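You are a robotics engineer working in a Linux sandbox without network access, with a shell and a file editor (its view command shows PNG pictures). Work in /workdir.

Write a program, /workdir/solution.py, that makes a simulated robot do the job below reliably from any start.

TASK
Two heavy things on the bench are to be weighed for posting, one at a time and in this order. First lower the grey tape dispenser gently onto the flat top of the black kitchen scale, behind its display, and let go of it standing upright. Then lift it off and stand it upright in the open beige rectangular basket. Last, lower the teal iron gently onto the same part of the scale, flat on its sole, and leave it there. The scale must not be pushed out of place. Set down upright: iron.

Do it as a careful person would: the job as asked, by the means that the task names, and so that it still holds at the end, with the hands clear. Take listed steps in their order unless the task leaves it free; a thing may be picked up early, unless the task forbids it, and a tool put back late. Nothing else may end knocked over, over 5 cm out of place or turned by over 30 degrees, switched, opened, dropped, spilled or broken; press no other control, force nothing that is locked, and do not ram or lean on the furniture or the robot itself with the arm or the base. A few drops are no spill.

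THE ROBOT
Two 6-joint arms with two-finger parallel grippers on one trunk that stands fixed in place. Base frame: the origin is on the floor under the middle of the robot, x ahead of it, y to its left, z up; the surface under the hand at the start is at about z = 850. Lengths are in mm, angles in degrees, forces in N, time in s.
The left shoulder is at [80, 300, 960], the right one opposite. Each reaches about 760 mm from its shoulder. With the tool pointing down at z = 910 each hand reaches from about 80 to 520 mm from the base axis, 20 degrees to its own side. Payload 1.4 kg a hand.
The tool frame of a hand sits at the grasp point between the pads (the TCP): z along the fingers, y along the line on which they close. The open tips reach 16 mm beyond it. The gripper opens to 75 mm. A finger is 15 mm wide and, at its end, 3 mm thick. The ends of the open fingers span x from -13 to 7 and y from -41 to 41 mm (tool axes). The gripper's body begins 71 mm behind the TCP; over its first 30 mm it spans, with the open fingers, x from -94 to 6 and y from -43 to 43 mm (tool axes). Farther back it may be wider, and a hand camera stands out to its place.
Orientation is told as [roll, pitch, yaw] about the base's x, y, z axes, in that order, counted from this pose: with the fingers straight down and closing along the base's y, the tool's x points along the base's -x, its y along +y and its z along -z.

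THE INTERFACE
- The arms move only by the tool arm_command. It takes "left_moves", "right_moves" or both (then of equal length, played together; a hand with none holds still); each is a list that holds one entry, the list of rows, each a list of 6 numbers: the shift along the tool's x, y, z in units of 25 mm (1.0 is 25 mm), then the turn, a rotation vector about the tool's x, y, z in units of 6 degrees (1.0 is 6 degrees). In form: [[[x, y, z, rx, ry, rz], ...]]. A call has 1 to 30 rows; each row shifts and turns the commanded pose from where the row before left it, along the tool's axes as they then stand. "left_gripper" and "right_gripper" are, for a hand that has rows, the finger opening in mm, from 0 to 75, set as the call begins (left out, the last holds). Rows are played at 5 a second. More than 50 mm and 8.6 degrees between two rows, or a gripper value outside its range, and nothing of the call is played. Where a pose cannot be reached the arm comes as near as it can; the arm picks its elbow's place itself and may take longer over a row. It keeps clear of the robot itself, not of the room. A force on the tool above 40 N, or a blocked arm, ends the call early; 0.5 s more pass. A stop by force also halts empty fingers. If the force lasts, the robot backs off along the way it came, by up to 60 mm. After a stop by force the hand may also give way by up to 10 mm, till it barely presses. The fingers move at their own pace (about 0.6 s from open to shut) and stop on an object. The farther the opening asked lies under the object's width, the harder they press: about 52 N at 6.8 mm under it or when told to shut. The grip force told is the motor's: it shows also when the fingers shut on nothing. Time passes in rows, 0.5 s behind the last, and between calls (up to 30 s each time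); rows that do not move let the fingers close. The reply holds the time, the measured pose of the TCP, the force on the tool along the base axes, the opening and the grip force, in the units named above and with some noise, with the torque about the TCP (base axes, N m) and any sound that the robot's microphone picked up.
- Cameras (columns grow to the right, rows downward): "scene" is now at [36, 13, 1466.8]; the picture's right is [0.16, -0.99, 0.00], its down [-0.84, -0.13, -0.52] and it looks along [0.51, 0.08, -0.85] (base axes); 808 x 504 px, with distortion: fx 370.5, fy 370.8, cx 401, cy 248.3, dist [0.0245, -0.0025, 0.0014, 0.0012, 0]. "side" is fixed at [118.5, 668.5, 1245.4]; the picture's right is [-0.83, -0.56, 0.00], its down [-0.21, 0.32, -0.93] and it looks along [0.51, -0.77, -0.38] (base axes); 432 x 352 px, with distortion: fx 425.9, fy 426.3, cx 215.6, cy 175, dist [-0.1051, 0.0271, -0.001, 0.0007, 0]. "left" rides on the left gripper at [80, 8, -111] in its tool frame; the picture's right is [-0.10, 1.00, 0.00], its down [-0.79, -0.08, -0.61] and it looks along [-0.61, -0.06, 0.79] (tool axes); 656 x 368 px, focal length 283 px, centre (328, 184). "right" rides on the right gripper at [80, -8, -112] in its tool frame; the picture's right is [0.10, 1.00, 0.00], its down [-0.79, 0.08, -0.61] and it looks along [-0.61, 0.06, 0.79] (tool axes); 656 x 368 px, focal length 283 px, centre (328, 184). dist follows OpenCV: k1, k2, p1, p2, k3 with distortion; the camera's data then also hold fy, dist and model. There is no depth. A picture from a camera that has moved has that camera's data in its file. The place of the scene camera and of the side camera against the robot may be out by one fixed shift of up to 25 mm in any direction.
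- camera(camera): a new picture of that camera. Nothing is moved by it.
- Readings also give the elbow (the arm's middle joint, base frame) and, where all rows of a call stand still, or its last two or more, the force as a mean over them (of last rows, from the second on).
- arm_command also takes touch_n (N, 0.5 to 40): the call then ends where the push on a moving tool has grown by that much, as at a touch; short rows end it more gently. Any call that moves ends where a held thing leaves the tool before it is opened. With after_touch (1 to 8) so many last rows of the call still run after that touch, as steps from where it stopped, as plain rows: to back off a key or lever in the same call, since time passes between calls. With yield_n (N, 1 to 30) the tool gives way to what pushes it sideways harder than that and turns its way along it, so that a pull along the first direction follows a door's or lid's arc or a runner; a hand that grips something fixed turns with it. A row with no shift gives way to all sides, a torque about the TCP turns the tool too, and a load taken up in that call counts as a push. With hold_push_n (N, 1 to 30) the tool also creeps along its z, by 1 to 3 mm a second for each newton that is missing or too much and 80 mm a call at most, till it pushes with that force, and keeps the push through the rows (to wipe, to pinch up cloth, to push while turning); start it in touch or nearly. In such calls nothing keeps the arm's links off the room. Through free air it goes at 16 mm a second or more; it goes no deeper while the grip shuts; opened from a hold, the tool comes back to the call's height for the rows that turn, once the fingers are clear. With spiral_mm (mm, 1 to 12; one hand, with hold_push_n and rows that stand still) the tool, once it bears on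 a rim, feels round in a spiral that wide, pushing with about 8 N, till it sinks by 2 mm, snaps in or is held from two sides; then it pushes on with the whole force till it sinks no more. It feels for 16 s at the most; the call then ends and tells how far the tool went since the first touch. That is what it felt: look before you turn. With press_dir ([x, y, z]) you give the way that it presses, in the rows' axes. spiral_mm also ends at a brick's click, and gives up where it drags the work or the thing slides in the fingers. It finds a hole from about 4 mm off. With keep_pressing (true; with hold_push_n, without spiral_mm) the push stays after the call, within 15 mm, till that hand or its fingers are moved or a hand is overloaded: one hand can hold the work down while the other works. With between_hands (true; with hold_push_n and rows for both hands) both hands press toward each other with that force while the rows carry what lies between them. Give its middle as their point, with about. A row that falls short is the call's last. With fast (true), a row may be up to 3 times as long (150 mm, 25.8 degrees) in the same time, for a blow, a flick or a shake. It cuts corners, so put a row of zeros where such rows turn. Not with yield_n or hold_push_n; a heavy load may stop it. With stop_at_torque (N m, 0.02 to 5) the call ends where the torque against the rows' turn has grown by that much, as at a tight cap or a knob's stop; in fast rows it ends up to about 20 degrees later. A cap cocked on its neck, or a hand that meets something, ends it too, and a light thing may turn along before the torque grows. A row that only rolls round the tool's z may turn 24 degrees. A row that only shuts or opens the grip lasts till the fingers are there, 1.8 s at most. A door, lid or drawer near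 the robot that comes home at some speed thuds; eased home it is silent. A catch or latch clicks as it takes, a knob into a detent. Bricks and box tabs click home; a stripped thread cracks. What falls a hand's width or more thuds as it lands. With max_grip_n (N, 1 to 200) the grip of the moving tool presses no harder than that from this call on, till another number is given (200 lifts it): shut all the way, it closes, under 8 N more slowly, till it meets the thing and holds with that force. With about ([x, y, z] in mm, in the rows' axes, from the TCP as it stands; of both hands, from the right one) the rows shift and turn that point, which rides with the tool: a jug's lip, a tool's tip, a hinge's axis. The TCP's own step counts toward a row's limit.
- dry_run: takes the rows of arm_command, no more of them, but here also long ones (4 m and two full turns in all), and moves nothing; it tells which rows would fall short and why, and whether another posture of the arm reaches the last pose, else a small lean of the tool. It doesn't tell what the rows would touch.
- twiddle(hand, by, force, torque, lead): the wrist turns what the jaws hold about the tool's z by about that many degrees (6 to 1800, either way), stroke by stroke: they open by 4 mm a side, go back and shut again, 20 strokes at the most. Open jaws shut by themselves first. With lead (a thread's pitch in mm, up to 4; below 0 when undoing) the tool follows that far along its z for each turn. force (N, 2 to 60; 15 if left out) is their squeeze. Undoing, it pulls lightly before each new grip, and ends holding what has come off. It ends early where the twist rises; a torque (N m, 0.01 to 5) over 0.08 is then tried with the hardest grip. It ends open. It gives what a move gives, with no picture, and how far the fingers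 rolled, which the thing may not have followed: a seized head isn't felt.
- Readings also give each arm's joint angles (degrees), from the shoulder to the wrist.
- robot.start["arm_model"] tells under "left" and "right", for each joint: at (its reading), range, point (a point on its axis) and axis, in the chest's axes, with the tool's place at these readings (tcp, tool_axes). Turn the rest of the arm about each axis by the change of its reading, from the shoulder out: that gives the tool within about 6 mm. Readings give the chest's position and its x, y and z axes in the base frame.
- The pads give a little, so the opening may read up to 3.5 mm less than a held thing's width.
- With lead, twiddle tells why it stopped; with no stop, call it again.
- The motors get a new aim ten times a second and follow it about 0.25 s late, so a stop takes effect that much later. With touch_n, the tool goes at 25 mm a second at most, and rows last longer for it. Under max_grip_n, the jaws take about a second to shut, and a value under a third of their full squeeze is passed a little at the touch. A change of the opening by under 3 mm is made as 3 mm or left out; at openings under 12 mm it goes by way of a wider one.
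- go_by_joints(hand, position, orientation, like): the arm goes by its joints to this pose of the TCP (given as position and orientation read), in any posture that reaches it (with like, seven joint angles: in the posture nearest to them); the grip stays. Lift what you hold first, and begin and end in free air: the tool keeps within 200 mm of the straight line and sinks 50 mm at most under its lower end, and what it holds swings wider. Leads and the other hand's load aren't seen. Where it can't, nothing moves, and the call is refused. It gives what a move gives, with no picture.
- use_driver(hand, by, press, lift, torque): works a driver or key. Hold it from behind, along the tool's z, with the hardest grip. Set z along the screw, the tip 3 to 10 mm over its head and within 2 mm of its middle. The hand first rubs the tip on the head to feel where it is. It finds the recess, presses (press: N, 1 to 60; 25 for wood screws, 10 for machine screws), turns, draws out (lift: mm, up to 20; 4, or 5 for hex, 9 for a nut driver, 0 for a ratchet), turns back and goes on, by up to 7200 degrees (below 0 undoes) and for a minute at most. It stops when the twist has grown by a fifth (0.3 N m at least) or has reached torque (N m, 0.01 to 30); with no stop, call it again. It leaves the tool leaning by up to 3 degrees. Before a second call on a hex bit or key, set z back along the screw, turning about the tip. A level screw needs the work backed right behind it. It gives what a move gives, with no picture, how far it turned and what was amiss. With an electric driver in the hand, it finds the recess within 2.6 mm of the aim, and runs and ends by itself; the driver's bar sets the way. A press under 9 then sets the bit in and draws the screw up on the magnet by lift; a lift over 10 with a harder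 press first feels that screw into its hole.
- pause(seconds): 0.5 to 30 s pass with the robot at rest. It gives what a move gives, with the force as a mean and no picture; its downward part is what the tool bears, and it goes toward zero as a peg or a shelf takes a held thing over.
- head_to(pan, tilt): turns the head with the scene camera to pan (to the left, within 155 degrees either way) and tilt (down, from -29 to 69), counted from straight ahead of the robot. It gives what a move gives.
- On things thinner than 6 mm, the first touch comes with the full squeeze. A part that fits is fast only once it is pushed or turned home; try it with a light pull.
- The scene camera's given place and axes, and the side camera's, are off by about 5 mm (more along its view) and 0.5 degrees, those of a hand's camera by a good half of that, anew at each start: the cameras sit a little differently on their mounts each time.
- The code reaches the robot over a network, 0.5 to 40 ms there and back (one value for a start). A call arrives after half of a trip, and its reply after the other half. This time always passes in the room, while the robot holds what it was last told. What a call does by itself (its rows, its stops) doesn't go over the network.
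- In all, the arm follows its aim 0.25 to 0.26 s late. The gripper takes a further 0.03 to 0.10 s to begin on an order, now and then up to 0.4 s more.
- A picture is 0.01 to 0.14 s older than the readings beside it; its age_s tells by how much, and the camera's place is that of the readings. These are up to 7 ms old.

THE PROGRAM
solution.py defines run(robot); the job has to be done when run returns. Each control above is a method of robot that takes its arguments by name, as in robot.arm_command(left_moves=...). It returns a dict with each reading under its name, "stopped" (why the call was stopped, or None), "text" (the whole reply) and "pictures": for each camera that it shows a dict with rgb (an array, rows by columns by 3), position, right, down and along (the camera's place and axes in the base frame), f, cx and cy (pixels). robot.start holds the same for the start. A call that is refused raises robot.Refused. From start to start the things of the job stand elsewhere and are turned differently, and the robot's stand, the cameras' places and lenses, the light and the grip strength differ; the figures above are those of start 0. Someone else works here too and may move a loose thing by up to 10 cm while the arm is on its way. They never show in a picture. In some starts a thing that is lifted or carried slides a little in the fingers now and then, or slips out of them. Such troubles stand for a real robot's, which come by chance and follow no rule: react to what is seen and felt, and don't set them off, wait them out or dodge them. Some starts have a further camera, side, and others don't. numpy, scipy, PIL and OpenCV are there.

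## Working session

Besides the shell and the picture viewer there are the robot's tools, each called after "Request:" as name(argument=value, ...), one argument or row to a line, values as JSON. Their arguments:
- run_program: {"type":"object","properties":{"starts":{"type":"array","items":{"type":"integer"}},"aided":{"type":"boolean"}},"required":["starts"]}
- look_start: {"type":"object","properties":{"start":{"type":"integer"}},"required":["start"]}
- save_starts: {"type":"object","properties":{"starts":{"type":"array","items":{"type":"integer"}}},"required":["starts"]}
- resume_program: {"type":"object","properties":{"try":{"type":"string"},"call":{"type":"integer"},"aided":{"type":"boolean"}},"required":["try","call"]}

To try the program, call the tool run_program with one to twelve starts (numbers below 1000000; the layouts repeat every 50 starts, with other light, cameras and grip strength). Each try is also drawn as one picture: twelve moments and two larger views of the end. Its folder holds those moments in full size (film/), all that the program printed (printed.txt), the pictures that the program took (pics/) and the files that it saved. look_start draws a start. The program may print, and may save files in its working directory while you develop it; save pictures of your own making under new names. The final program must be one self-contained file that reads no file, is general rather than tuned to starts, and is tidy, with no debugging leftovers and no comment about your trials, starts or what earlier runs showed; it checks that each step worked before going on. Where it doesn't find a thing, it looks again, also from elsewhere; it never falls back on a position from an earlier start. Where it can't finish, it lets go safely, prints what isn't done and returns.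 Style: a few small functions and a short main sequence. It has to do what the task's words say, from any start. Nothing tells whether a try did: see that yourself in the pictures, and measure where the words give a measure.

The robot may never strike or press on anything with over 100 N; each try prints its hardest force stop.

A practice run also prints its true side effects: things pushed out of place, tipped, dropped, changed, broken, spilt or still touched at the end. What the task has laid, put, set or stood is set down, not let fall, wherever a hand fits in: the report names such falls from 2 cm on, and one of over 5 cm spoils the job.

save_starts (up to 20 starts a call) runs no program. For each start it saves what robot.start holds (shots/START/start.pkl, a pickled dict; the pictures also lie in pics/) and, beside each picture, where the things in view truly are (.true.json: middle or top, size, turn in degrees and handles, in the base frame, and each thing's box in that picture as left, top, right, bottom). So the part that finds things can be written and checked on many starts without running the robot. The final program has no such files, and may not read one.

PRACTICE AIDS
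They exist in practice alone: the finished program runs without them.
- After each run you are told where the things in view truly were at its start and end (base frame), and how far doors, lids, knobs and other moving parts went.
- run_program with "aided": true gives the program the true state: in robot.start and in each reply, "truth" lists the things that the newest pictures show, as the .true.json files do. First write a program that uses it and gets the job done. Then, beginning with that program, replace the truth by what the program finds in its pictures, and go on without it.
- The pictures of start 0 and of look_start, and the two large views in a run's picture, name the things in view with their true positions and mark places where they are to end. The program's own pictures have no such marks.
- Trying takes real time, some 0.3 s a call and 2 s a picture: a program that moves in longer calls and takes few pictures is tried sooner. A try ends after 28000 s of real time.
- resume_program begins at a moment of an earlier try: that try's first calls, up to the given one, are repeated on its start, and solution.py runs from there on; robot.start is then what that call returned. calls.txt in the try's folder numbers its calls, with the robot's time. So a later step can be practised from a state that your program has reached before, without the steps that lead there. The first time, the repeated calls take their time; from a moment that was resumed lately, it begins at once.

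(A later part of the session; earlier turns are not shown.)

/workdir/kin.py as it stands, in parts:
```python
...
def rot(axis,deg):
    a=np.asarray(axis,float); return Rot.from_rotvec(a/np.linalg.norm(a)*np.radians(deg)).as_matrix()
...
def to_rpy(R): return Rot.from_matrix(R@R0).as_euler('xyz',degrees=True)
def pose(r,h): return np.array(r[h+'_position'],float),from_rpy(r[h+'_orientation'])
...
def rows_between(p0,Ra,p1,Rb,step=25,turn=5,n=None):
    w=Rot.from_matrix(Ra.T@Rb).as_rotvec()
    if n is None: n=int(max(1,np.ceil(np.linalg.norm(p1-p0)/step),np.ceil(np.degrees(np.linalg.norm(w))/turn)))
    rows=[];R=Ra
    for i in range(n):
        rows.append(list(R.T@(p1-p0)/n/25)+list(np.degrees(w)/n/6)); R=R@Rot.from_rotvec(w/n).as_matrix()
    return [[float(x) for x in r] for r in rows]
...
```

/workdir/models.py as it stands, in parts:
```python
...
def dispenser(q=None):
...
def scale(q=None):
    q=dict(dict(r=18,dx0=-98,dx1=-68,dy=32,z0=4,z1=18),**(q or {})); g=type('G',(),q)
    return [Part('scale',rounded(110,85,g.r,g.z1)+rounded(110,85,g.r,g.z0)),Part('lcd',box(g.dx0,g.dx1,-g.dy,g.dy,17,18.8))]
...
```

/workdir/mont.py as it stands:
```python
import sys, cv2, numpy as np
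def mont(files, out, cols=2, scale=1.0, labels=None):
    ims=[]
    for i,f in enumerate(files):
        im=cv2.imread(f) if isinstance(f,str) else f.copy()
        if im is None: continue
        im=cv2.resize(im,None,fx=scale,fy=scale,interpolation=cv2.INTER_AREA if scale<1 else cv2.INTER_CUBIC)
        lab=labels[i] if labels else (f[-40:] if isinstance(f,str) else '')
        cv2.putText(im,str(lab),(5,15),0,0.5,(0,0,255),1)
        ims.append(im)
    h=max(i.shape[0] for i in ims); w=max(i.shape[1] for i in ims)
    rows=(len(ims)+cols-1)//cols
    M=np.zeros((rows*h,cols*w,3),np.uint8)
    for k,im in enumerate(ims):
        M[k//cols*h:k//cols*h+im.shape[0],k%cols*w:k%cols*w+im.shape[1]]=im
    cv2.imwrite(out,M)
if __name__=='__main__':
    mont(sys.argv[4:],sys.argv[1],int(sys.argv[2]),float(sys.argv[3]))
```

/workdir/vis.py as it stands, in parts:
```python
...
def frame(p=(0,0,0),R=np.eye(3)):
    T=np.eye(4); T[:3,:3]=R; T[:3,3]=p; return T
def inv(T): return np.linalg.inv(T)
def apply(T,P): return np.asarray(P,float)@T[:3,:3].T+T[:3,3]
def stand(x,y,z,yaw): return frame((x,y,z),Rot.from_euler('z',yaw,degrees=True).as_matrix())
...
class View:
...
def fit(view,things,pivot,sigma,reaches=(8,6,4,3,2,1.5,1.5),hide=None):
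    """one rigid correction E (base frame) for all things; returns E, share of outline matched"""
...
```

View /workdir/tmp/m1.png

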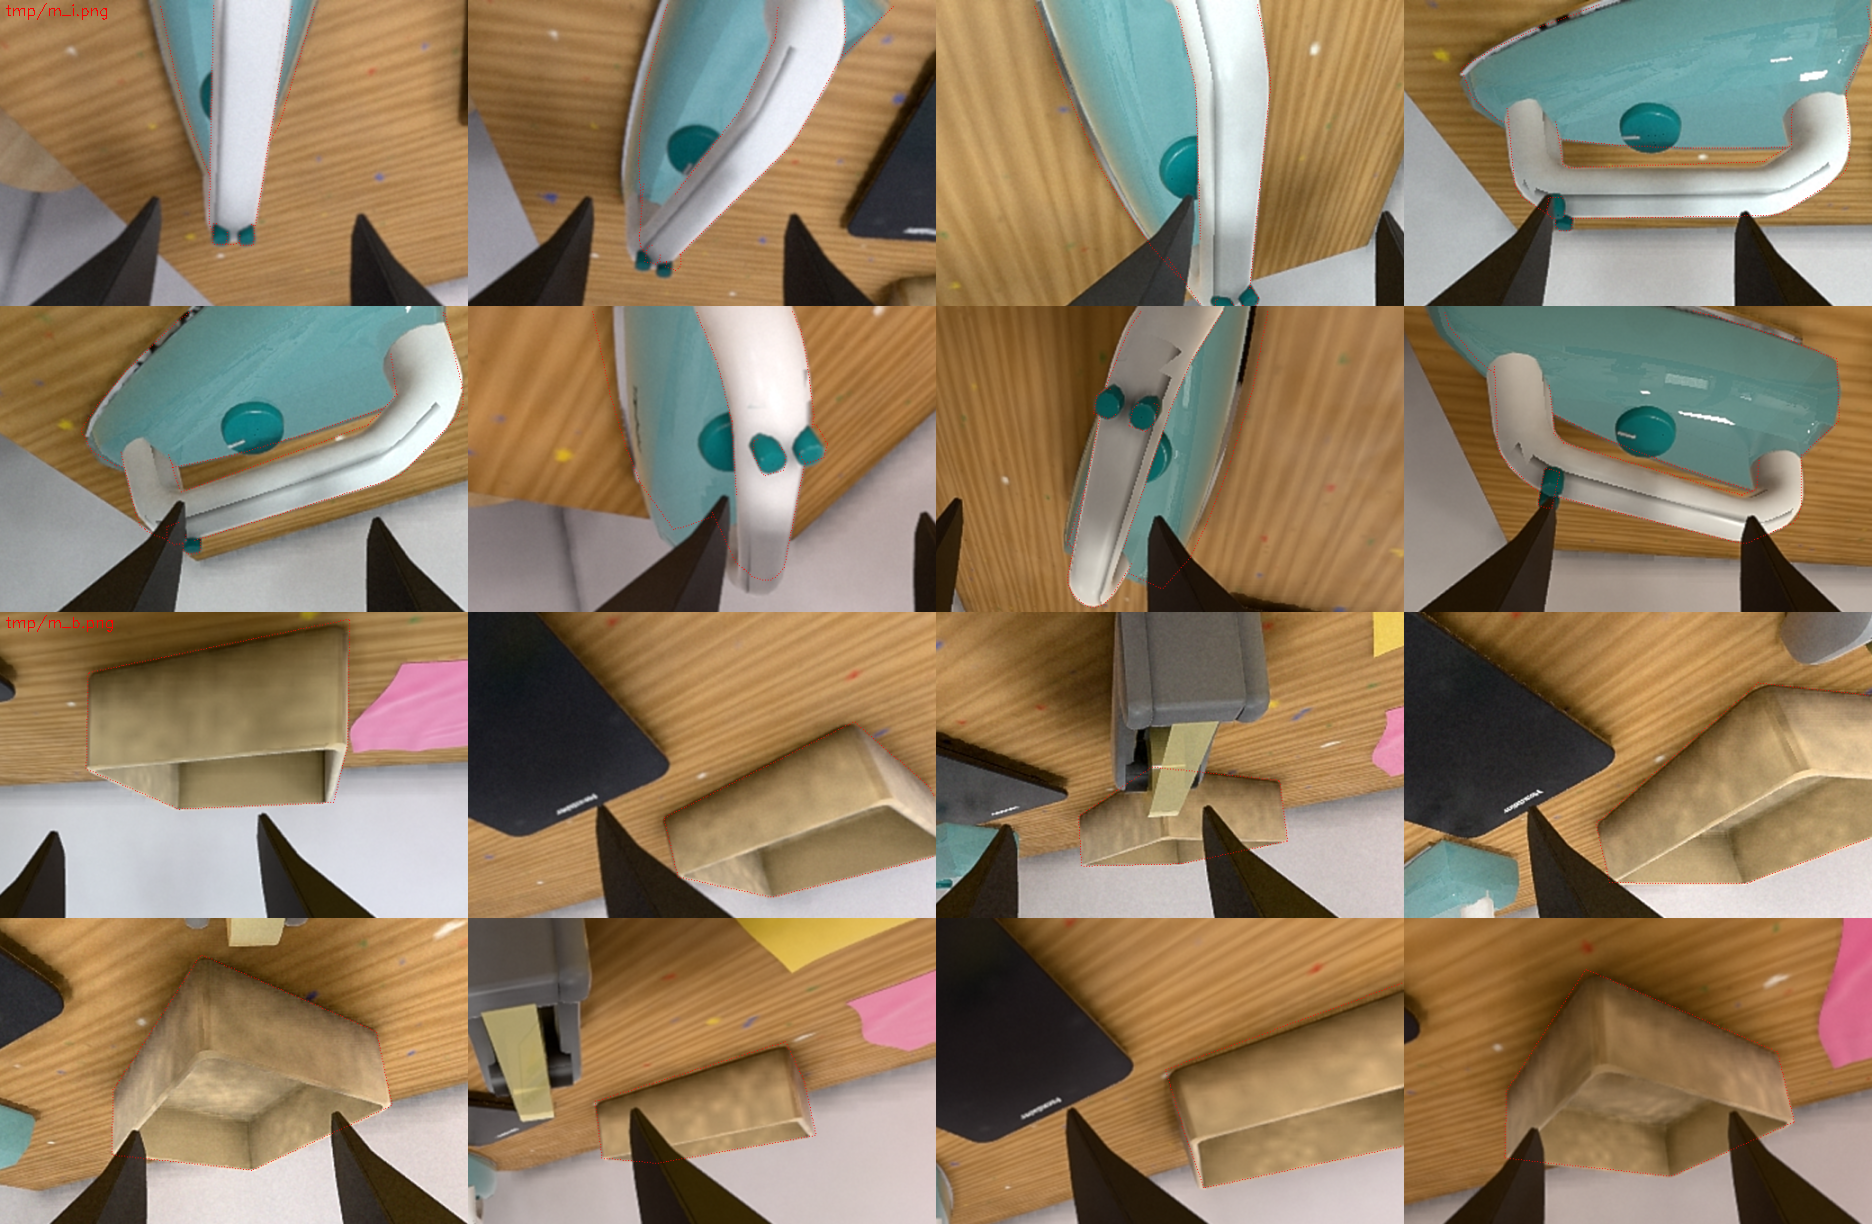

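```bash
cd /workdir; sed -i "s/dict(r=18,dx0=-98,dx1=-68,dy=32,z0=4,z1=18)/dict(r=18.8,dx0=-98.4,dx1=-73.6,dy=31.4,z0=15.5,z1=18)/" models.py
cat > xlib.py <<'E'
import pickle,sys
np.set_printoptions(precision=1,suppress=True,linewidth=200)
def fingers(v):
    if not v.near: return None
    g=cv2.GaussianBlur(v.rgb.max(2),(0,0),1)<75; g[:125]=0
    n,lab=cv2.connectedComponents(g.astype(np.uint8)); m=lab==lab[350,330]
    box=np.zeros_like(m); box[135:,100:580]=1
    return cv2.dilate((m&box).astype(np.uint8),np.ones((9,9),np.uint8))>0
class X:
    def __init__(s,robot):
        sys.stdout=open('out.txt','w',buffering=1)
        s.robot=robot; s.log=[]; s.T={}; s.note(robot.start); s.watch='tape dispenser'
    def note(s,r):
        s.log.append(r)
        if 't' in r: s.r=r
        s.T.update({t['name']:t for t in r.get('truth',[]) if 'centre' in t}); return r
    def tp(s,n): t=s.T[n]; return stand(t['centre'][0],t['centre'][1],t['foot_top_z'][0],t['yaw']+(90 if n=='kitchen scale' else 0))
    def tool(s,h): return frame(*pose(s.r,h))
    def say(s,h,lab):
        r=s.r; t=s.T[s.watch]
        print(f"{lab:8s}{r['t']:5.1f}",r[h+'_position'],r[h+'_orientation'],'F',r[h+'_ft_force'],'w',r[h+'_width'],r[h+'_gripper_force'],'|',[int(a) for a in t['centre']],int(t['yaw']),t['tilt'],int(t['foot_top_z'][0]),r['stopped'] or '',[ (k,v) for k,v in r.items() if 'reach' in k or 'sound' in k or 'hear' in k] or '')
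    def move(s,h,*Ts,lab='',step=20,turn=4,rest=0,**kw):
        A=s.tool(h); rows=[]
        for B in Ts:
            rows+=rows_between(A[:3,3],A[:3,:3],B[:3,3],B[:3,:3],step,turn); A=B
        rows+=[[0]*6]*rest
        if 'grip' in kw: kw[h+'_gripper']=kw.pop('grip')
        while rows:
            s.note(s.robot.arm_command(**{h+'_moves':[rows[:30]]},**kw)); rows=rows[30:]
            if s.r['stopped']: break
        s.say(h,lab); return s.r
    def goto(s,h,T,lab='goto'):
        s.note(s.robot.go_by_joints(hand=h,position=[float(x) for x in T[:3,3]],orientation=[float(x) for x in to_rpy(T[:3,:3])])); s.say(h,lab)
    def look(s,c): return View(s.note(s.robot.camera(camera=c))['pictures'][c])
    def park(s):
        mv={}
        for h in ['left','right']:
            p,R=pose(s.r,h); p1=p+[0,0,65]; p2=np.array([p[0],p[1],1060]); R2=rot([0,1,0],-30)@R
            mv[h+'_moves']=[rows_between(p,R,p1,R,n=3)+rows_between(p1,R,p2,R2,n=6)]
        s.note(s.robot.arm_command(**mv))
        s.goto('right',frame([250,-520,1080],tool(-50,20))); s.goto('left',frame([250,520,1080],tool(50,20)))
        s.note(s.robot.head_to(pan=-5,tilt=50)); s.look('scene')
    def refine(s,h,parts,T):
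        v=s.look(h); E,sc,rms=fit(v,[(parts,T)],s.r[h+'_position'],[10,10,10,4,4,4],(20,14,10,8,6,4,3,2,1.5,1.5),fingers(v))
        p=np.array(s.r[h+'_position']); print('   fit',round(sc,2),round(rms,2),apply(E,p)-p,np.degrees(Rot.from_matrix(E[:3,:3]).as_rotvec())); return E@T
    def done(s): pickle.dump(s.log,open('log.pkl','wb'))
def up(T,z): return frame((0,0,z))@T
E
cat > mk.sh <<'E'
cat kin.py vis.py models.py xlib.py $1 | grep -v '^from vis import' > solution.py
E
cat > x3.py <<'E'
def run(robot):
    x=X(robot); h='left'
    try:
        x.park()
        x.look(h); x.move(h,grip=0,rest=6); x.look(h); x.move(h,grip=75,rest=4)
        D=dispenser(); T=x.tp('tape dispenser')
        G=frame((0,0,20),tool(180,48))
        pre=frame((0,0,70))@G@frame((0,0,-20))
        x.goto(h,T@pre); T=x.refine(h,D,x.tp('tape dispenser'))
        x.move(h,T@up(G,30),lab='near'); T=x.refine(h,D,T)
        x.move(h,T@G,lab='at',step=8); x.move(h,T@G,lab='at'); T=x.refine(h,D,T)
        x.move(h,grip=0,rest=5,lab='shut'); T=x.refine(h,D,T)
        x.move(h,up(x.tool(h),50),lab='lift',step=8); T=x.refine(h,D,up(T,40)); G=inv(T)@x.tool(h); print(G[:3,3],to_rpy(G[:3,:3]))
        x.note(robot.pause(seconds=2)); x.say(h,'pause')
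        S=stand(528,-50,868,-37+180)
        x.move(h,up(S@G,30),lab='over'); x.look(h); x.look('scene'); x.look('side')
        x.move(h,up(S@G,30),lab='over')
        for i in range(14): x.move(h,up(x.tool(h),-3),lab='down',rest=2)
        x.look('scene')
        x.move(h,grip=75,rest=4,lab='open'); x.look(h); x.look('scene')
        x.move(h,up(x.tool(h),70),lab='up'); x.look(h); x.look('scene')
    finally: x.done()
E
sh mk.sh x3.py
```

```text
(no output)
```

Request:
run_program(
  starts=[0],
  aided=true,
)

```text
start 0: the program ran to its end; ended at 48 s after 47 calls; force stops 0; side effects: scale was pushed out of place; tape is still touched; picture: runs/006_start0/film.png
truly, at the start (base frame, mm): tape dispenser middle [423.0, 173.0, 886.0], turned 81.0 degrees; kitchen scale pan top [528.0, -50.0, 868.0], turned -90.0 degrees; scrap basket top [715.0, 171.0, 856.0], turned -174.0 degrees; iron middle [642.0, -385.0, 926.0], turned 78.0 degrees; felt square middle [492.0, 388.0, 851.0], its own corners [[400.0, 498.0, 851.0], [381.0, 302.0, 851.0], [578.0, 282.0, 852.0], [598.0, 478.0, 851.0]], 100% lying open; kitchen scale tare button middle [424.0, -105.0, 869.0], slid to -0.0 (shut 0.0, open 2.0); iron heat dial middle [645.0, -370.0, 929.0], turned to 0.0 degrees (shut 0.0, open 270.0); kitchen scale middle [510.0, -50.0, 859.0], turned -90.0 degrees; scrap basket middle [715.0, 171.0, 885.0], turned -174.0 degrees; linen square middle [765.0, 386.0, 851.0], its own corners [[656.0, 483.0, 852.0], [665.0, 288.0, 851.0], [862.0, 296.0, 853.0], [853.0, 490.0, 853.0]], 100% lying open; tailors chalk drawer middle [586.0, -3.0, 688.0], slid to 0.0 (shut 0.0, open 382.0); drum carder crank middle [596.0, 670.0, 996.0], turned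 to 0.0 degrees (shut 0.0, open 360.0)
truly, at the end (base frame, mm): tape dispenser middle [550.0, -2.0, 886.0], turned 128.0 degrees; kitchen scale pan top [548.0, -162.0, 868.0], turned -119.0 degrees; iron middle [642.0, -385.0, 926.0], turned 78.0 degrees; kitchen scale middle [532.0, -153.0, 859.0], turned -119.0 degrees; kitchen scale tare button middle [430.0, -159.0, 869.0], slid to -0.0 (shut 0.0, open 2.0); tailors chalk drawer middle [586.0, -3.0, 688.0], slid to 0.0 (shut 0.0, open 382.0); foil board middle [220.0, -700.0, 852.0], turned -180.0 degrees; scrap basket middle [715.0, 171.0, 885.0], turned -174.0 degrees; embossing mill crank middle [100.0, -783.0, 1001.0], turned to 0.0 degrees (shut 0.0, open 1080.0); iron heat dial middle [645.0, -370.0, 929.0], turned to 0.0 degrees (shut 0.0, open 270.0); big beads drawer middle [586.0, -3.0, 510.0], slid to 0.0 (shut 0.0, open 382.0); embossing mill bed middle [200.0, -900.0, 885.0], slid to 0.0 (shut 0.0, open 200.0); felt square middle [492.0, 388.0, 851.0], its own corners [[400.0, 498.0, 851.0], [381.0, 302.0, 851.0], [578.0, 282.0, 852.0], [598.0, 478.0, 851.0]], 100% lying open; embossing mill pattern roll middle [100.0, -900.0, 916.0], turned to 0.0 degrees (shut 0.0, open 360.0)
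truly, parts that move: kitchen scale tare button slides from 0 (shut) to 2 (open) mm: -0 at the start, -0 to -0 on the way, -0 at the end; iron heat dial turns from 0 (shut) to 270 (open) degrees: 0 at the start, 0 to 0 on the way, 0 at the end; tailors chalk drawer slides from 0 (shut) to 382 (open) mm: 0 at the start, 0 to 0 on the way, 0 at the end; drum carder crank turns from 0 (shut) to 360 (open) degrees: 0 at the start, 0 to 0 on the way, 0 at the end; embossing mill crank turns from 0 (shut) to 1080 (open) degrees: 0 at the start, 0 to 0 on the way, 0 at the end; embossing mill bed slides from 0 (shut) to 200 (open) mm: 0 at the start, 0 to 0 on the way, 0 at the end; embossing mill pattern roll turns from 0 (shut) to 360 (open) degrees: 0 at the start, 0 to 0 on the way, 0 at the end; big beads drawer slides from 0 (shut) to 382 (open) mm: 0 at the start, 0 to 0 on the way, 0 at the end
```

```bash
cd /workdir; d=$(ls -d runs/* | tail -1); cat $d/out.txt; python3 mont.py tmp/m1.png 3 .8 $(ls $d/pics/*.png | grep -v 000_ | tail -15)
```

```text
goto      3.6 [250.0, -520.5, 1079.7] [-0.3, -20.3, -49.7] F [0.7, 1.1, -1.0] w 75.0 0.1 | [423, 173, 886] 81 0 850  
goto      4.9 [250.6, 519.8, 1079.1] [0.3, -20.4, 49.8] F [-2.3, -2.9, -3.5] w 75.0 0.0 | [423, 173, 886] 81 0 850  
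          8.3 [250.4, 519.1, 1079.8] [0.1, -19.9, 49.9] F [-0.6, -1.0, -0.8] w 0.0 40.1 | [423, 173, 886] 81 0 850  
         10.0 [250.4, 519.2, 1079.8] [0.1, -19.9, 49.9] F [-0.8, -2.4, -0.5] w 75.0 0.0 | [423, 173, 886] 81 0 850  
goto     11.3 [426.5, 188.3, 958.1] [1.1, -47.4, -99.8] F [-6.0, -2.6, -0.7] w 75.0 0.1 | [469, 155, 886] 77 0 850  
   fit 0.37 0.67 [-0.1  0.8 -2.3] [-5.7 -1.9 -5.8]
near     13.1 [453.7, 156.8, 917.3] [-0.1, -53.7, -106.5] F [-10.1, 4.1, 7.2] w 74.4 0.0 | [497, 143, 886] 68 0 850  
   fit 0.09 1.1 [ 2.4  4.2 -6.8] [-1.4  0.3 -2.1]
at       15.2 [468.2, 142.7, 906.8] [7.0, -57.0, -115.3] F [-6.7, 8.2, 17.4] w 74.0 0.1 | [511, 137, 894] 68 21 850  
at       16.4 [467.7, 143.1, 900.5] [5.8, -57.8, -114.2] F [-13.8, 12.5, 27.2] w 73.5 0.1 | [511, 137, 894] 68 20 850  
   fit 0.01 1.29 [-3.2 -6.9 -7.3] [-2.   0.4 -0.1]
shut     18.5 [487.0, 138.2, 899.5] [16.0, -57.1, -122.4] F [-10.6, 9.2, 25.8] w 17.6 52.0 | [506, 139, 891] 68 13 850  
   fit 0.03 1.07 [1.2 0.9 3.9] [ 1.   0.3 -0. ]
lift     20.7 [491.5, 139.4, 896.5] [14.2, -53.6, -121.7] F [-8.8, 6.1, 7.5] w 17.5 52.3 | [511, 139, 888] 61 4 850  
   fit 0.03 1.1 [-0.7 -1.6 -3.8] [-0.5  2.2  0.1]
[ 11.  -22.6  17.3] [  9.8 -45.1 172.3]
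pause    23.5 [491.6, 139.2, 896.4] [14.3, -53.6, -121.8] F [-5.1, 6.9, 10.0] w 17.4 51.9 | [511, 138, 888] 61 4 850  
over     28.0 [532.2, -27.7, 898.2] [17.6, -44.6, -51.0] F [-12.2, 10.0, 5.4] w 16.9 52.3 | [544, -5, 890] 133 3 850  
over     29.0 [535.6, -24.8, 902.7] [10.7, -44.8, -45.6] F [-3.8, 4.0, 1.4] w 16.9 52.2 | [546, -3, 892] 134 8 850  
down     30.1 [535.7, -25.1, 902.5] [10.6, -44.8, -45.4] F [-7.2, 5.8, 2.6] w 16.9 52.1 | [546, -3, 892] 134 8 850  
down     31.2 [535.6, -25.1, 902.4] [10.6, -44.8, -45.3] F [-4.2, 3.1, 3.3] w 16.9 51.5 | [546, -4, 892] 134 8 850  
down     32.4 [535.7, -25.2, 902.2] [10.6, -44.8, -45.3] F [-3.9, 3.4, 4.5] w 16.9 52.3 | [547, -4, 892] 134 8 850  
down     33.5 [535.9, -25.4, 902.1] [10.6, -44.9, -45.4] F [-2.8, 3.6, 7.3] w 16.9 51.9 | [547, -4, 892] 134 8 850  
down     34.6 [536.0, -25.5, 901.8] [10.6, -44.9, -45.4] F [-2.7, 2.9, 8.6] w 16.9 52.1 | [547, -4, 892] 134 8 850  
down     35.7 [535.8, -25.6, 901.2] [10.5, -45.2, -45.2] F [-2.5, 3.1, 8.4] w 16.9 52.1 | [547, -4, 891] 134 8 850  
down     36.9 [535.9, -25.7, 900.9] [10.5, -45.3, -45.2] F [-4.0, 4.0, 9.8] w 16.9 51.2 | [547, -4, 891] 134 8 850  
down     38.0 [537.6, -26.9, 899.8] [10.7, -46.0, -45.2] F [-4.0, 4.4, 9.2] w 16.9 52.2 | [549, -5, 890] 134 7 850  
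down     39.1 [537.9, -27.0, 899.4] [10.7, -46.2, -45.2] F [-4.9, 4.0, 9.8] w 16.8 52.2 | [549, -5, 890] 134 7 850  
down     40.2 [538.0, -27.5, 898.8] [10.8, -46.4, -45.2] F [-4.5, 4.4, 10.6] w 16.8 52.1 | [549, -6, 889] 134 7 850  
down     41.3 [537.9, -27.8, 898.5] [11.3, -46.4, -45.7] F [-3.3, 2.9, 12.5] w 16.8 51.8 | [549, -6, 889] 134 7 850  
down     42.5 [538.1, -27.9, 898.2] [11.7, -46.5, -46.0] F [-3.3, 3.3, 12.1] w 16.8 52.1 | [549, -6, 889] 134 7 850  
down     43.6 [538.3, -27.9, 898.2] [11.9, -46.6, -46.2] F [-3.5, 2.8, 14.2] w 16.8 52.0 | [549, -6, 889] 134 7 850  
down     44.7 [538.1, -28.2, 897.7] [12.8, -46.7, -47.1] F [-4.3, 1.9, 15.1] w 16.8 52.4 | [549, -6, 889] 134 6 850  
open     46.5 [529.5, -45.0, 899.0] [10.7, -47.8, -46.9] F [-10.5, 3.4, 11.7] w 74.5 0.0 | [554, -4, 891] 134 11 850  
up       47.8 [520.7, -40.7, 915.7] [4.6, -42.1, -44.6] F [-8.1, 5.2, -1.5] w 74.7 0.1 | [550, -2, 886] 128 0 850  
```

View /workdir/tmp/m1.png

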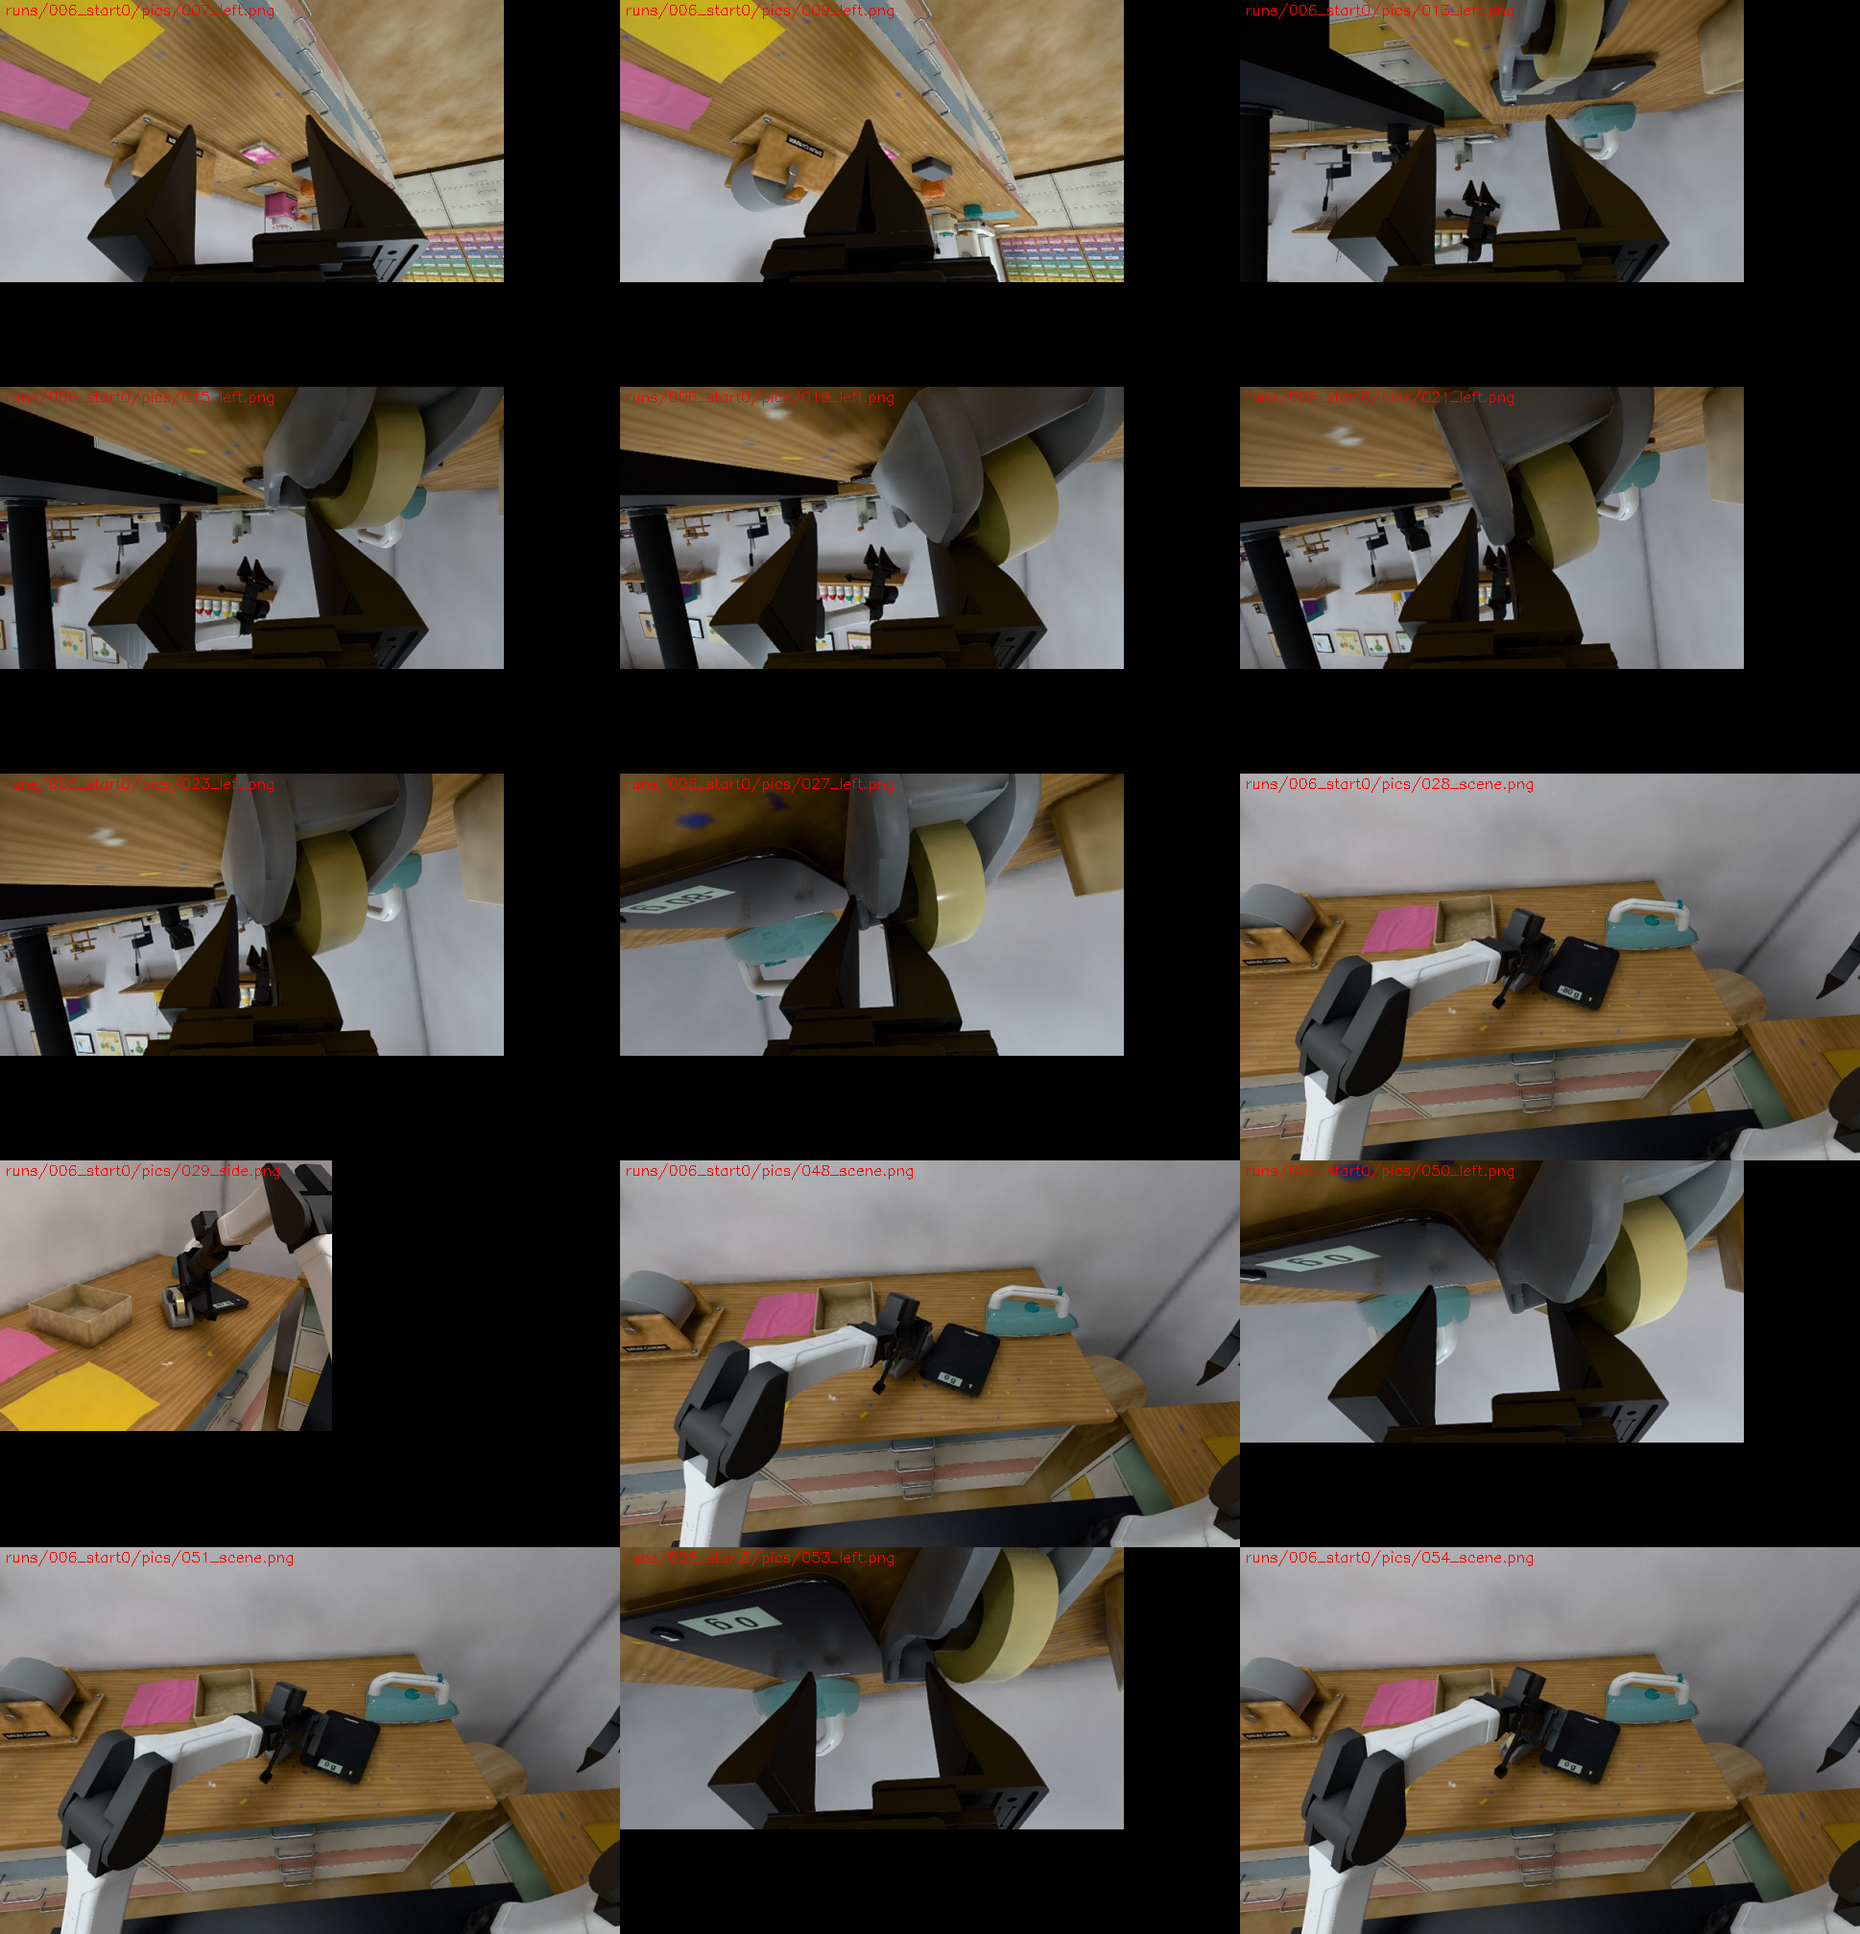

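```bash
cd /workdir; cat > x3.py <<'E'
def run(robot):
    x=X(robot); h='left'
    try:
        x.park()
        D=dispenser(); T=x.tp('tape dispenser')
        rad=np.degrees(np.arctan2(T[1,3]-300,T[0,3]-60)); yaw=x.T['tape dispenser']['yaw']
        flip=0 if np.cos(np.radians(yaw-rad+15))>0 else 180
        G=frame((0,0,20),tool(flip,48))
        pre=frame((0,0,70))@G@frame((0,0,-20))
        x.goto(h,T@pre); x.note(robot.pause(seconds=2.5)); x.move(h,x.tp('tape dispenser')@pre)
        T=x.refine(h,D,x.tp('tape dispenser'))
        x.move(h,T@up(G,40),lab='near'); T=x.refine(h,D,T)
        x.move(h,T@G,lab='at',step=8); x.move(h,T@G,lab='at'); T=x.refine(h,D,T)
        x.move(h,grip=0,rest=5,lab='shut'); T=x.refine(h,D,T); G0=inv(T)@x.tool(h); print(G0[:3,3],to_rpy(G0[:3,:3]))
        x.move(h,up(x.tool(h),70),lab='lift',step=8); T=x.refine(h,D,x.tool(h)@inv(G0)); G=inv(T)@x.tool(h); print(G[:3,3],to_rpy(G[:3,:3]))
        x.note(robot.pause(seconds=2)); x.say(h,'pause')
        c=x.T['kitchen scale']['centre']; S=stand(c[0]+18,c[1],868,-37+flip)
        x.move(h,up(S@G,40),lab='over'); x.refine(h,D,x.tool(h)@inv(G)); x.look('scene')
        x.move(h,up(S@G,30),lab='over')
        for i in range(14): x.move(h,up(x.tool(h),-4),lab='down',rest=2)
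        x.look('scene')
        x.move(h,grip=75,rest=4,lab='open'); x.look(h); 
        x.move(h,up(x.tool(h),90),lab='up'); x.look(h); x.look('scene')
    finally: x.done()
E
sh mk.sh x3.py
```

```text
(no output)
```

Request:
run_program(
  starts=[1],
  aided=true,
)

```text
start 1: the program ran to its end; ended at 47 s after 43 calls; force stops 0; side effects: none; picture: runs/007_start1/film.png
truly, at the start (base frame, mm): tape dispenser middle [400.0, 183.0, 886.0], turned -159.0 degrees; kitchen scale pan top [528.0, -50.0, 868.0], turned -90.0 degrees; scrap basket top [794.0, 89.0, 856.0], turned 15.0 degrees; iron middle [475.0, -314.0, 926.0], turned 153.0 degrees; felt square middle [492.0, 388.0, 851.0], its own corners [[400.0, 498.0, 851.0], [381.0, 302.0, 851.0], [578.0, 282.0, 852.0], [598.0, 478.0, 851.0]], 100% lying open; iron heat dial middle [462.0, -307.0, 929.0], turned to 0.0 degrees (shut 0.0, open 270.0); kitchen scale tare button middle [424.0, -105.0, 869.0], slid to -0.0 (shut 0.0, open 2.0); foil board middle [220.0, -700.0, 852.0], turned -180.0 degrees; kitchen scale middle [510.0, -50.0, 859.0], turned -90.0 degrees; linen square middle [765.0, 386.0, 851.0], its own corners [[656.0, 483.0, 852.0], [665.0, 288.0, 851.0], [862.0, 296.0, 853.0], [853.0, 490.0, 853.0]], 100% lying open; tailors chalk drawer middle [586.0, -3.0, 688.0], slid to 0.0 (shut 0.0, open 382.0); drum carder crank middle [596.0, 670.0, 996.0], turned to 0.0 degrees (shut 0.0, open 360.0); scrap basket middle [794.0, 89.0, 885.0], turned 15.0 degrees
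truly, at the end (base frame, mm): tape dispenser middle [530.0, -52.0, 904.0], turned 140.0 degrees; kitchen scale pan top [528.0, -50.0, 868.0], turned -90.0 degrees; iron middle [475.0, -314.0, 926.0], turned 153.0 degrees; kitchen scale middle [510.0, -50.0, 859.0], turned -90.0 degrees; kitchen scale tare button middle [424.0, -105.0, 869.0], slid to -0.0 (shut 0.0, open 2.0); iron heat dial middle [462.0, -307.0, 929.0], turned to 0.0 degrees (shut 0.0, open 270.0); foil board middle [220.0, -700.0, 852.0], turned -180.0 degrees; tailors chalk drawer middle [586.0, -3.0, 688.0], slid to 0.0 (shut 0.0, open 382.0); embossing mill crank middle [100.0, -783.0, 1001.0], turned to 0.0 degrees (shut 0.0, open 1080.0); scrap basket middle [794.0, 89.0, 885.0], turned 15.0 degrees; embossing mill bed middle [200.0, -900.0, 885.0], slid to 0.0 (shut 0.0, open 200.0); embossing mill pattern roll middle [100.0, -900.0, 916.0], turned to 0.0 degrees (shut 0.0, open 360.0)
truly, parts that move: iron heat dial turns from 0 (shut) to 270 (open) degrees: 0 at the start, 0 to 0 on the way, 0 at the end; kitchen scale tare button slides from 0 (shut) to 2 (open) mm: -0 at the start, -0 to -0 on the way, -0 at the end; tailors chalk drawer slides from 0 (shut) to 382 (open) mm: 0 at the start, 0 to 0 on the way, 0 at the end; drum carder crank turns from 0 (shut) to 360 (open) degrees: 0 at the start, 0 to 0 on the way, 0 at the end; embossing mill bed slides from 0 (shut) to 200 (open) mm: 0 at the start, 0 to 0 on the way, 0 at the end; big beads drawer slides from 0 (shut) to 382 (open) mm: 0 at the start, 0 to 0 on the way, 0 at the end; embossing mill crank turns from 0 (shut) to 1080 (open) degrees: 0 at the start, 0 to 0 on the way, 0 at the end; embossing mill pattern roll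 turns from 0 (shut) to 360 (open) degrees: 0 at the start, 0 to 0 on the way, 0 at the end
```

```bash
cd /workdir; d=$(ls -d runs/* | tail -1); cat $d/out.txt; python3 mont.py tmp/m1.png 3 .7 $(ls $d/pics/*.png | grep -v 000_ | tail -10 | head -9)
```

```text
goto      3.4 [250.6, -519.7, 1078.7] [0.1, -20.2, -49.6] F [0.5, 0.3, -0.5] w 74.9 0.0 | [400, 183, 886] -159 0 850  
goto      4.7 [249.8, 520.0, 1079.4] [0.3, -20.3, 49.7] F [-4.3, -4.1, -6.7] w 74.9 0.0 | [400, 183, 886] -159 0 850  
goto      7.6 [386.6, 176.2, 952.7] [0.1, -47.4, 20.6] F [2.7, -1.6, 1.2] w 74.9 0.1 | [429, 137, 886] -162 0 850  
         12.1 [439.7, 98.3, 954.7] [-0.4, -48.2, 21.3] F [-4.1, 5.0, -2.3] w 74.9 0.0 | [454, 101, 886] -159 0 850  
   fit 0.48 0.54 [3.  0.6 1.4] [-0.3  0.1  0.3]
near     13.5 [457.9, 99.8, 916.8] [-0.8, -48.9, 22.4] F [-0.2, -0.1, 1.4] w 74.9 0.0 | [454, 101, 886] -159 0 850  
   fit 0.36 0.61 [ 1.2  2.1 -0.4] [-0.1  1.   0.3]
at       15.5 [457.9, 102.9, 873.9] [-0.2, -47.0, 21.7] F [-3.7, 0.6, 3.6] w 74.9 0.0 | [454, 101, 886] -159 0 850  
at       16.2 [457.8, 102.8, 873.8] [-0.2, -47.0, 21.7] F [-1.6, -1.3, 5.7] w 74.9 0.1 | [454, 101, 886] -159 0 850  
   fit 0.24 0.58 [ 0.5  0.6 -0.8] [0.7 0.5 0.8]
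shut     18.2 [457.9, 101.5, 873.7] [-0.5, -46.8, 21.6] F [-0.8, -0.6, 4.9] w 58.0 49.8 | [454, 101, 886] -159 0 850  
   fit 0.24 0.77 [-0.3  0.9  0.3] [0.2 0.5 0.6]
[ 0.8  3.1 23.2] [ -2.2 -48.6 179.9]
lift     20.8 [441.2, 109.8, 900.6] [6.3, -41.5, 16.4] F [-0.7, -1.1, -8.9] w 58.0 49.9 | [438, 108, 911] -159 8 866  
   fit 0.27 0.73 [ 0.6 -0.   0.4] [ 0.2 -0.1  0. ]
[ 1.3  2.8 22.7] [ -2.3 -48.4 179.9]
pause    23.5 [441.4, 109.7, 900.9] [6.3, -41.5, 16.5] F [-0.9, -1.4, -9.2] w 58.0 49.9 | [438, 108, 911] -159 7 866  
over     27.2 [519.1, -42.2, 934.1] [-0.2, -46.1, -38.2] F [-8.0, 5.1, -7.2] w 58.0 49.9 | [514, -41, 943] 141 1 905  
   fit 0.24 0.8 [-2.   1.2 -2.1] [ 0.4  1.5 -0.1]
over     28.3 [527.9, -51.9, 923.9] [-1.7, -48.1, -37.6] F [-0.9, 0.4, -3.3] w 58.0 49.7 | [523, -49, 933] 141 1 895  
down     29.4 [528.4, -51.8, 921.8] [-1.7, -48.1, -37.6] F [0.3, -0.6, -3.6] w 58.0 49.9 | [523, -49, 930] 141 1 893  
down     30.6 [529.1, -52.5, 917.6] [-1.7, -48.1, -37.6] F [0.8, -1.6, -4.7] w 58.0 50.1 | [524, -50, 926] 141 1 889  
down     31.7 [528.7, -52.1, 912.3] [-1.7, -48.0, -37.6] F [0.2, -1.0, -4.0] w 58.0 50.0 | [524, -50, 921] 141 1 884  
down     32.8 [529.6, -52.8, 909.2] [-1.7, -48.1, -37.6] F [0.5, -0.7, -3.2] w 58.0 50.6 | [525, -50, 918] 141 1 881  
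down     34.0 [529.4, -52.7, 905.3] [-1.7, -48.1, -37.6] F [-0.7, 0.6, -5.0] w 58.0 50.1 | [524, -50, 914] 141 1 877  
down     35.1 [530.1, -53.2, 901.1] [-1.7, -48.1, -37.5] F [0.5, 0.3, -4.0] w 58.0 50.8 | [525, -50, 910] 141 1 872  
down     36.2 [530.7, -53.4, 897.0] [-1.7, -48.1, -37.5] F [-0.2, -0.9, -4.0] w 58.0 50.4 | [526, -50, 905] 141 1 868  
down     37.4 [530.9, -53.4, 896.5] [-1.7, -48.2, -37.5] F [-0.1, -0.9, -2.1] w 58.0 49.7 | [526, -51, 905] 141 1 868  
down     38.5 [530.4, -53.7, 896.5] [-1.7, -48.2, -37.5] F [-0.9, -0.1, -0.2] w 58.0 49.9 | [526, -51, 905] 141 1 868  
down     39.6 [530.6, -53.9, 896.0] [-1.7, -48.3, -37.5] F [0.0, -1.1, 1.0] w 58.0 49.7 | [526, -51, 905] 141 1 868  
down     40.8 [531.1, -53.8, 895.6] [-1.7, -48.4, -37.5] F [-1.1, -0.4, 2.8] w 58.0 50.0 | [526, -51, 905] 141 1 868  
down     41.9 [531.3, -54.0, 895.5] [-1.6, -48.5, -37.5] F [-0.2, -1.2, 3.2] w 58.0 50.3 | [526, -51, 905] 141 1 868  
down     43.0 [531.7, -54.2, 895.3] [-1.6, -48.6, -37.5] F [-0.6, -0.6, 7.2] w 58.0 49.6 | [527, -51, 905] 141 1 868  
down     44.1 [532.1, -54.3, 895.4] [-1.6, -48.7, -37.3] F [-1.2, 0.0, 6.8] w 58.0 49.8 | [527, -51, 905] 141 1 868  
open     45.7 [551.2, -69.6, 916.3] [-1.8, -56.5, -37.4] F [-2.8, 1.4, 2.2] w 74.9 0.1 | [530, -52, 904] 140 0 868  
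up       47.3 [552.9, -69.6, 987.2] [-1.9, -55.5, -37.4] F [-3.3, 1.7, -3.9] w 74.9 0.0 | [530, -52, 904] 140 0 868  
```

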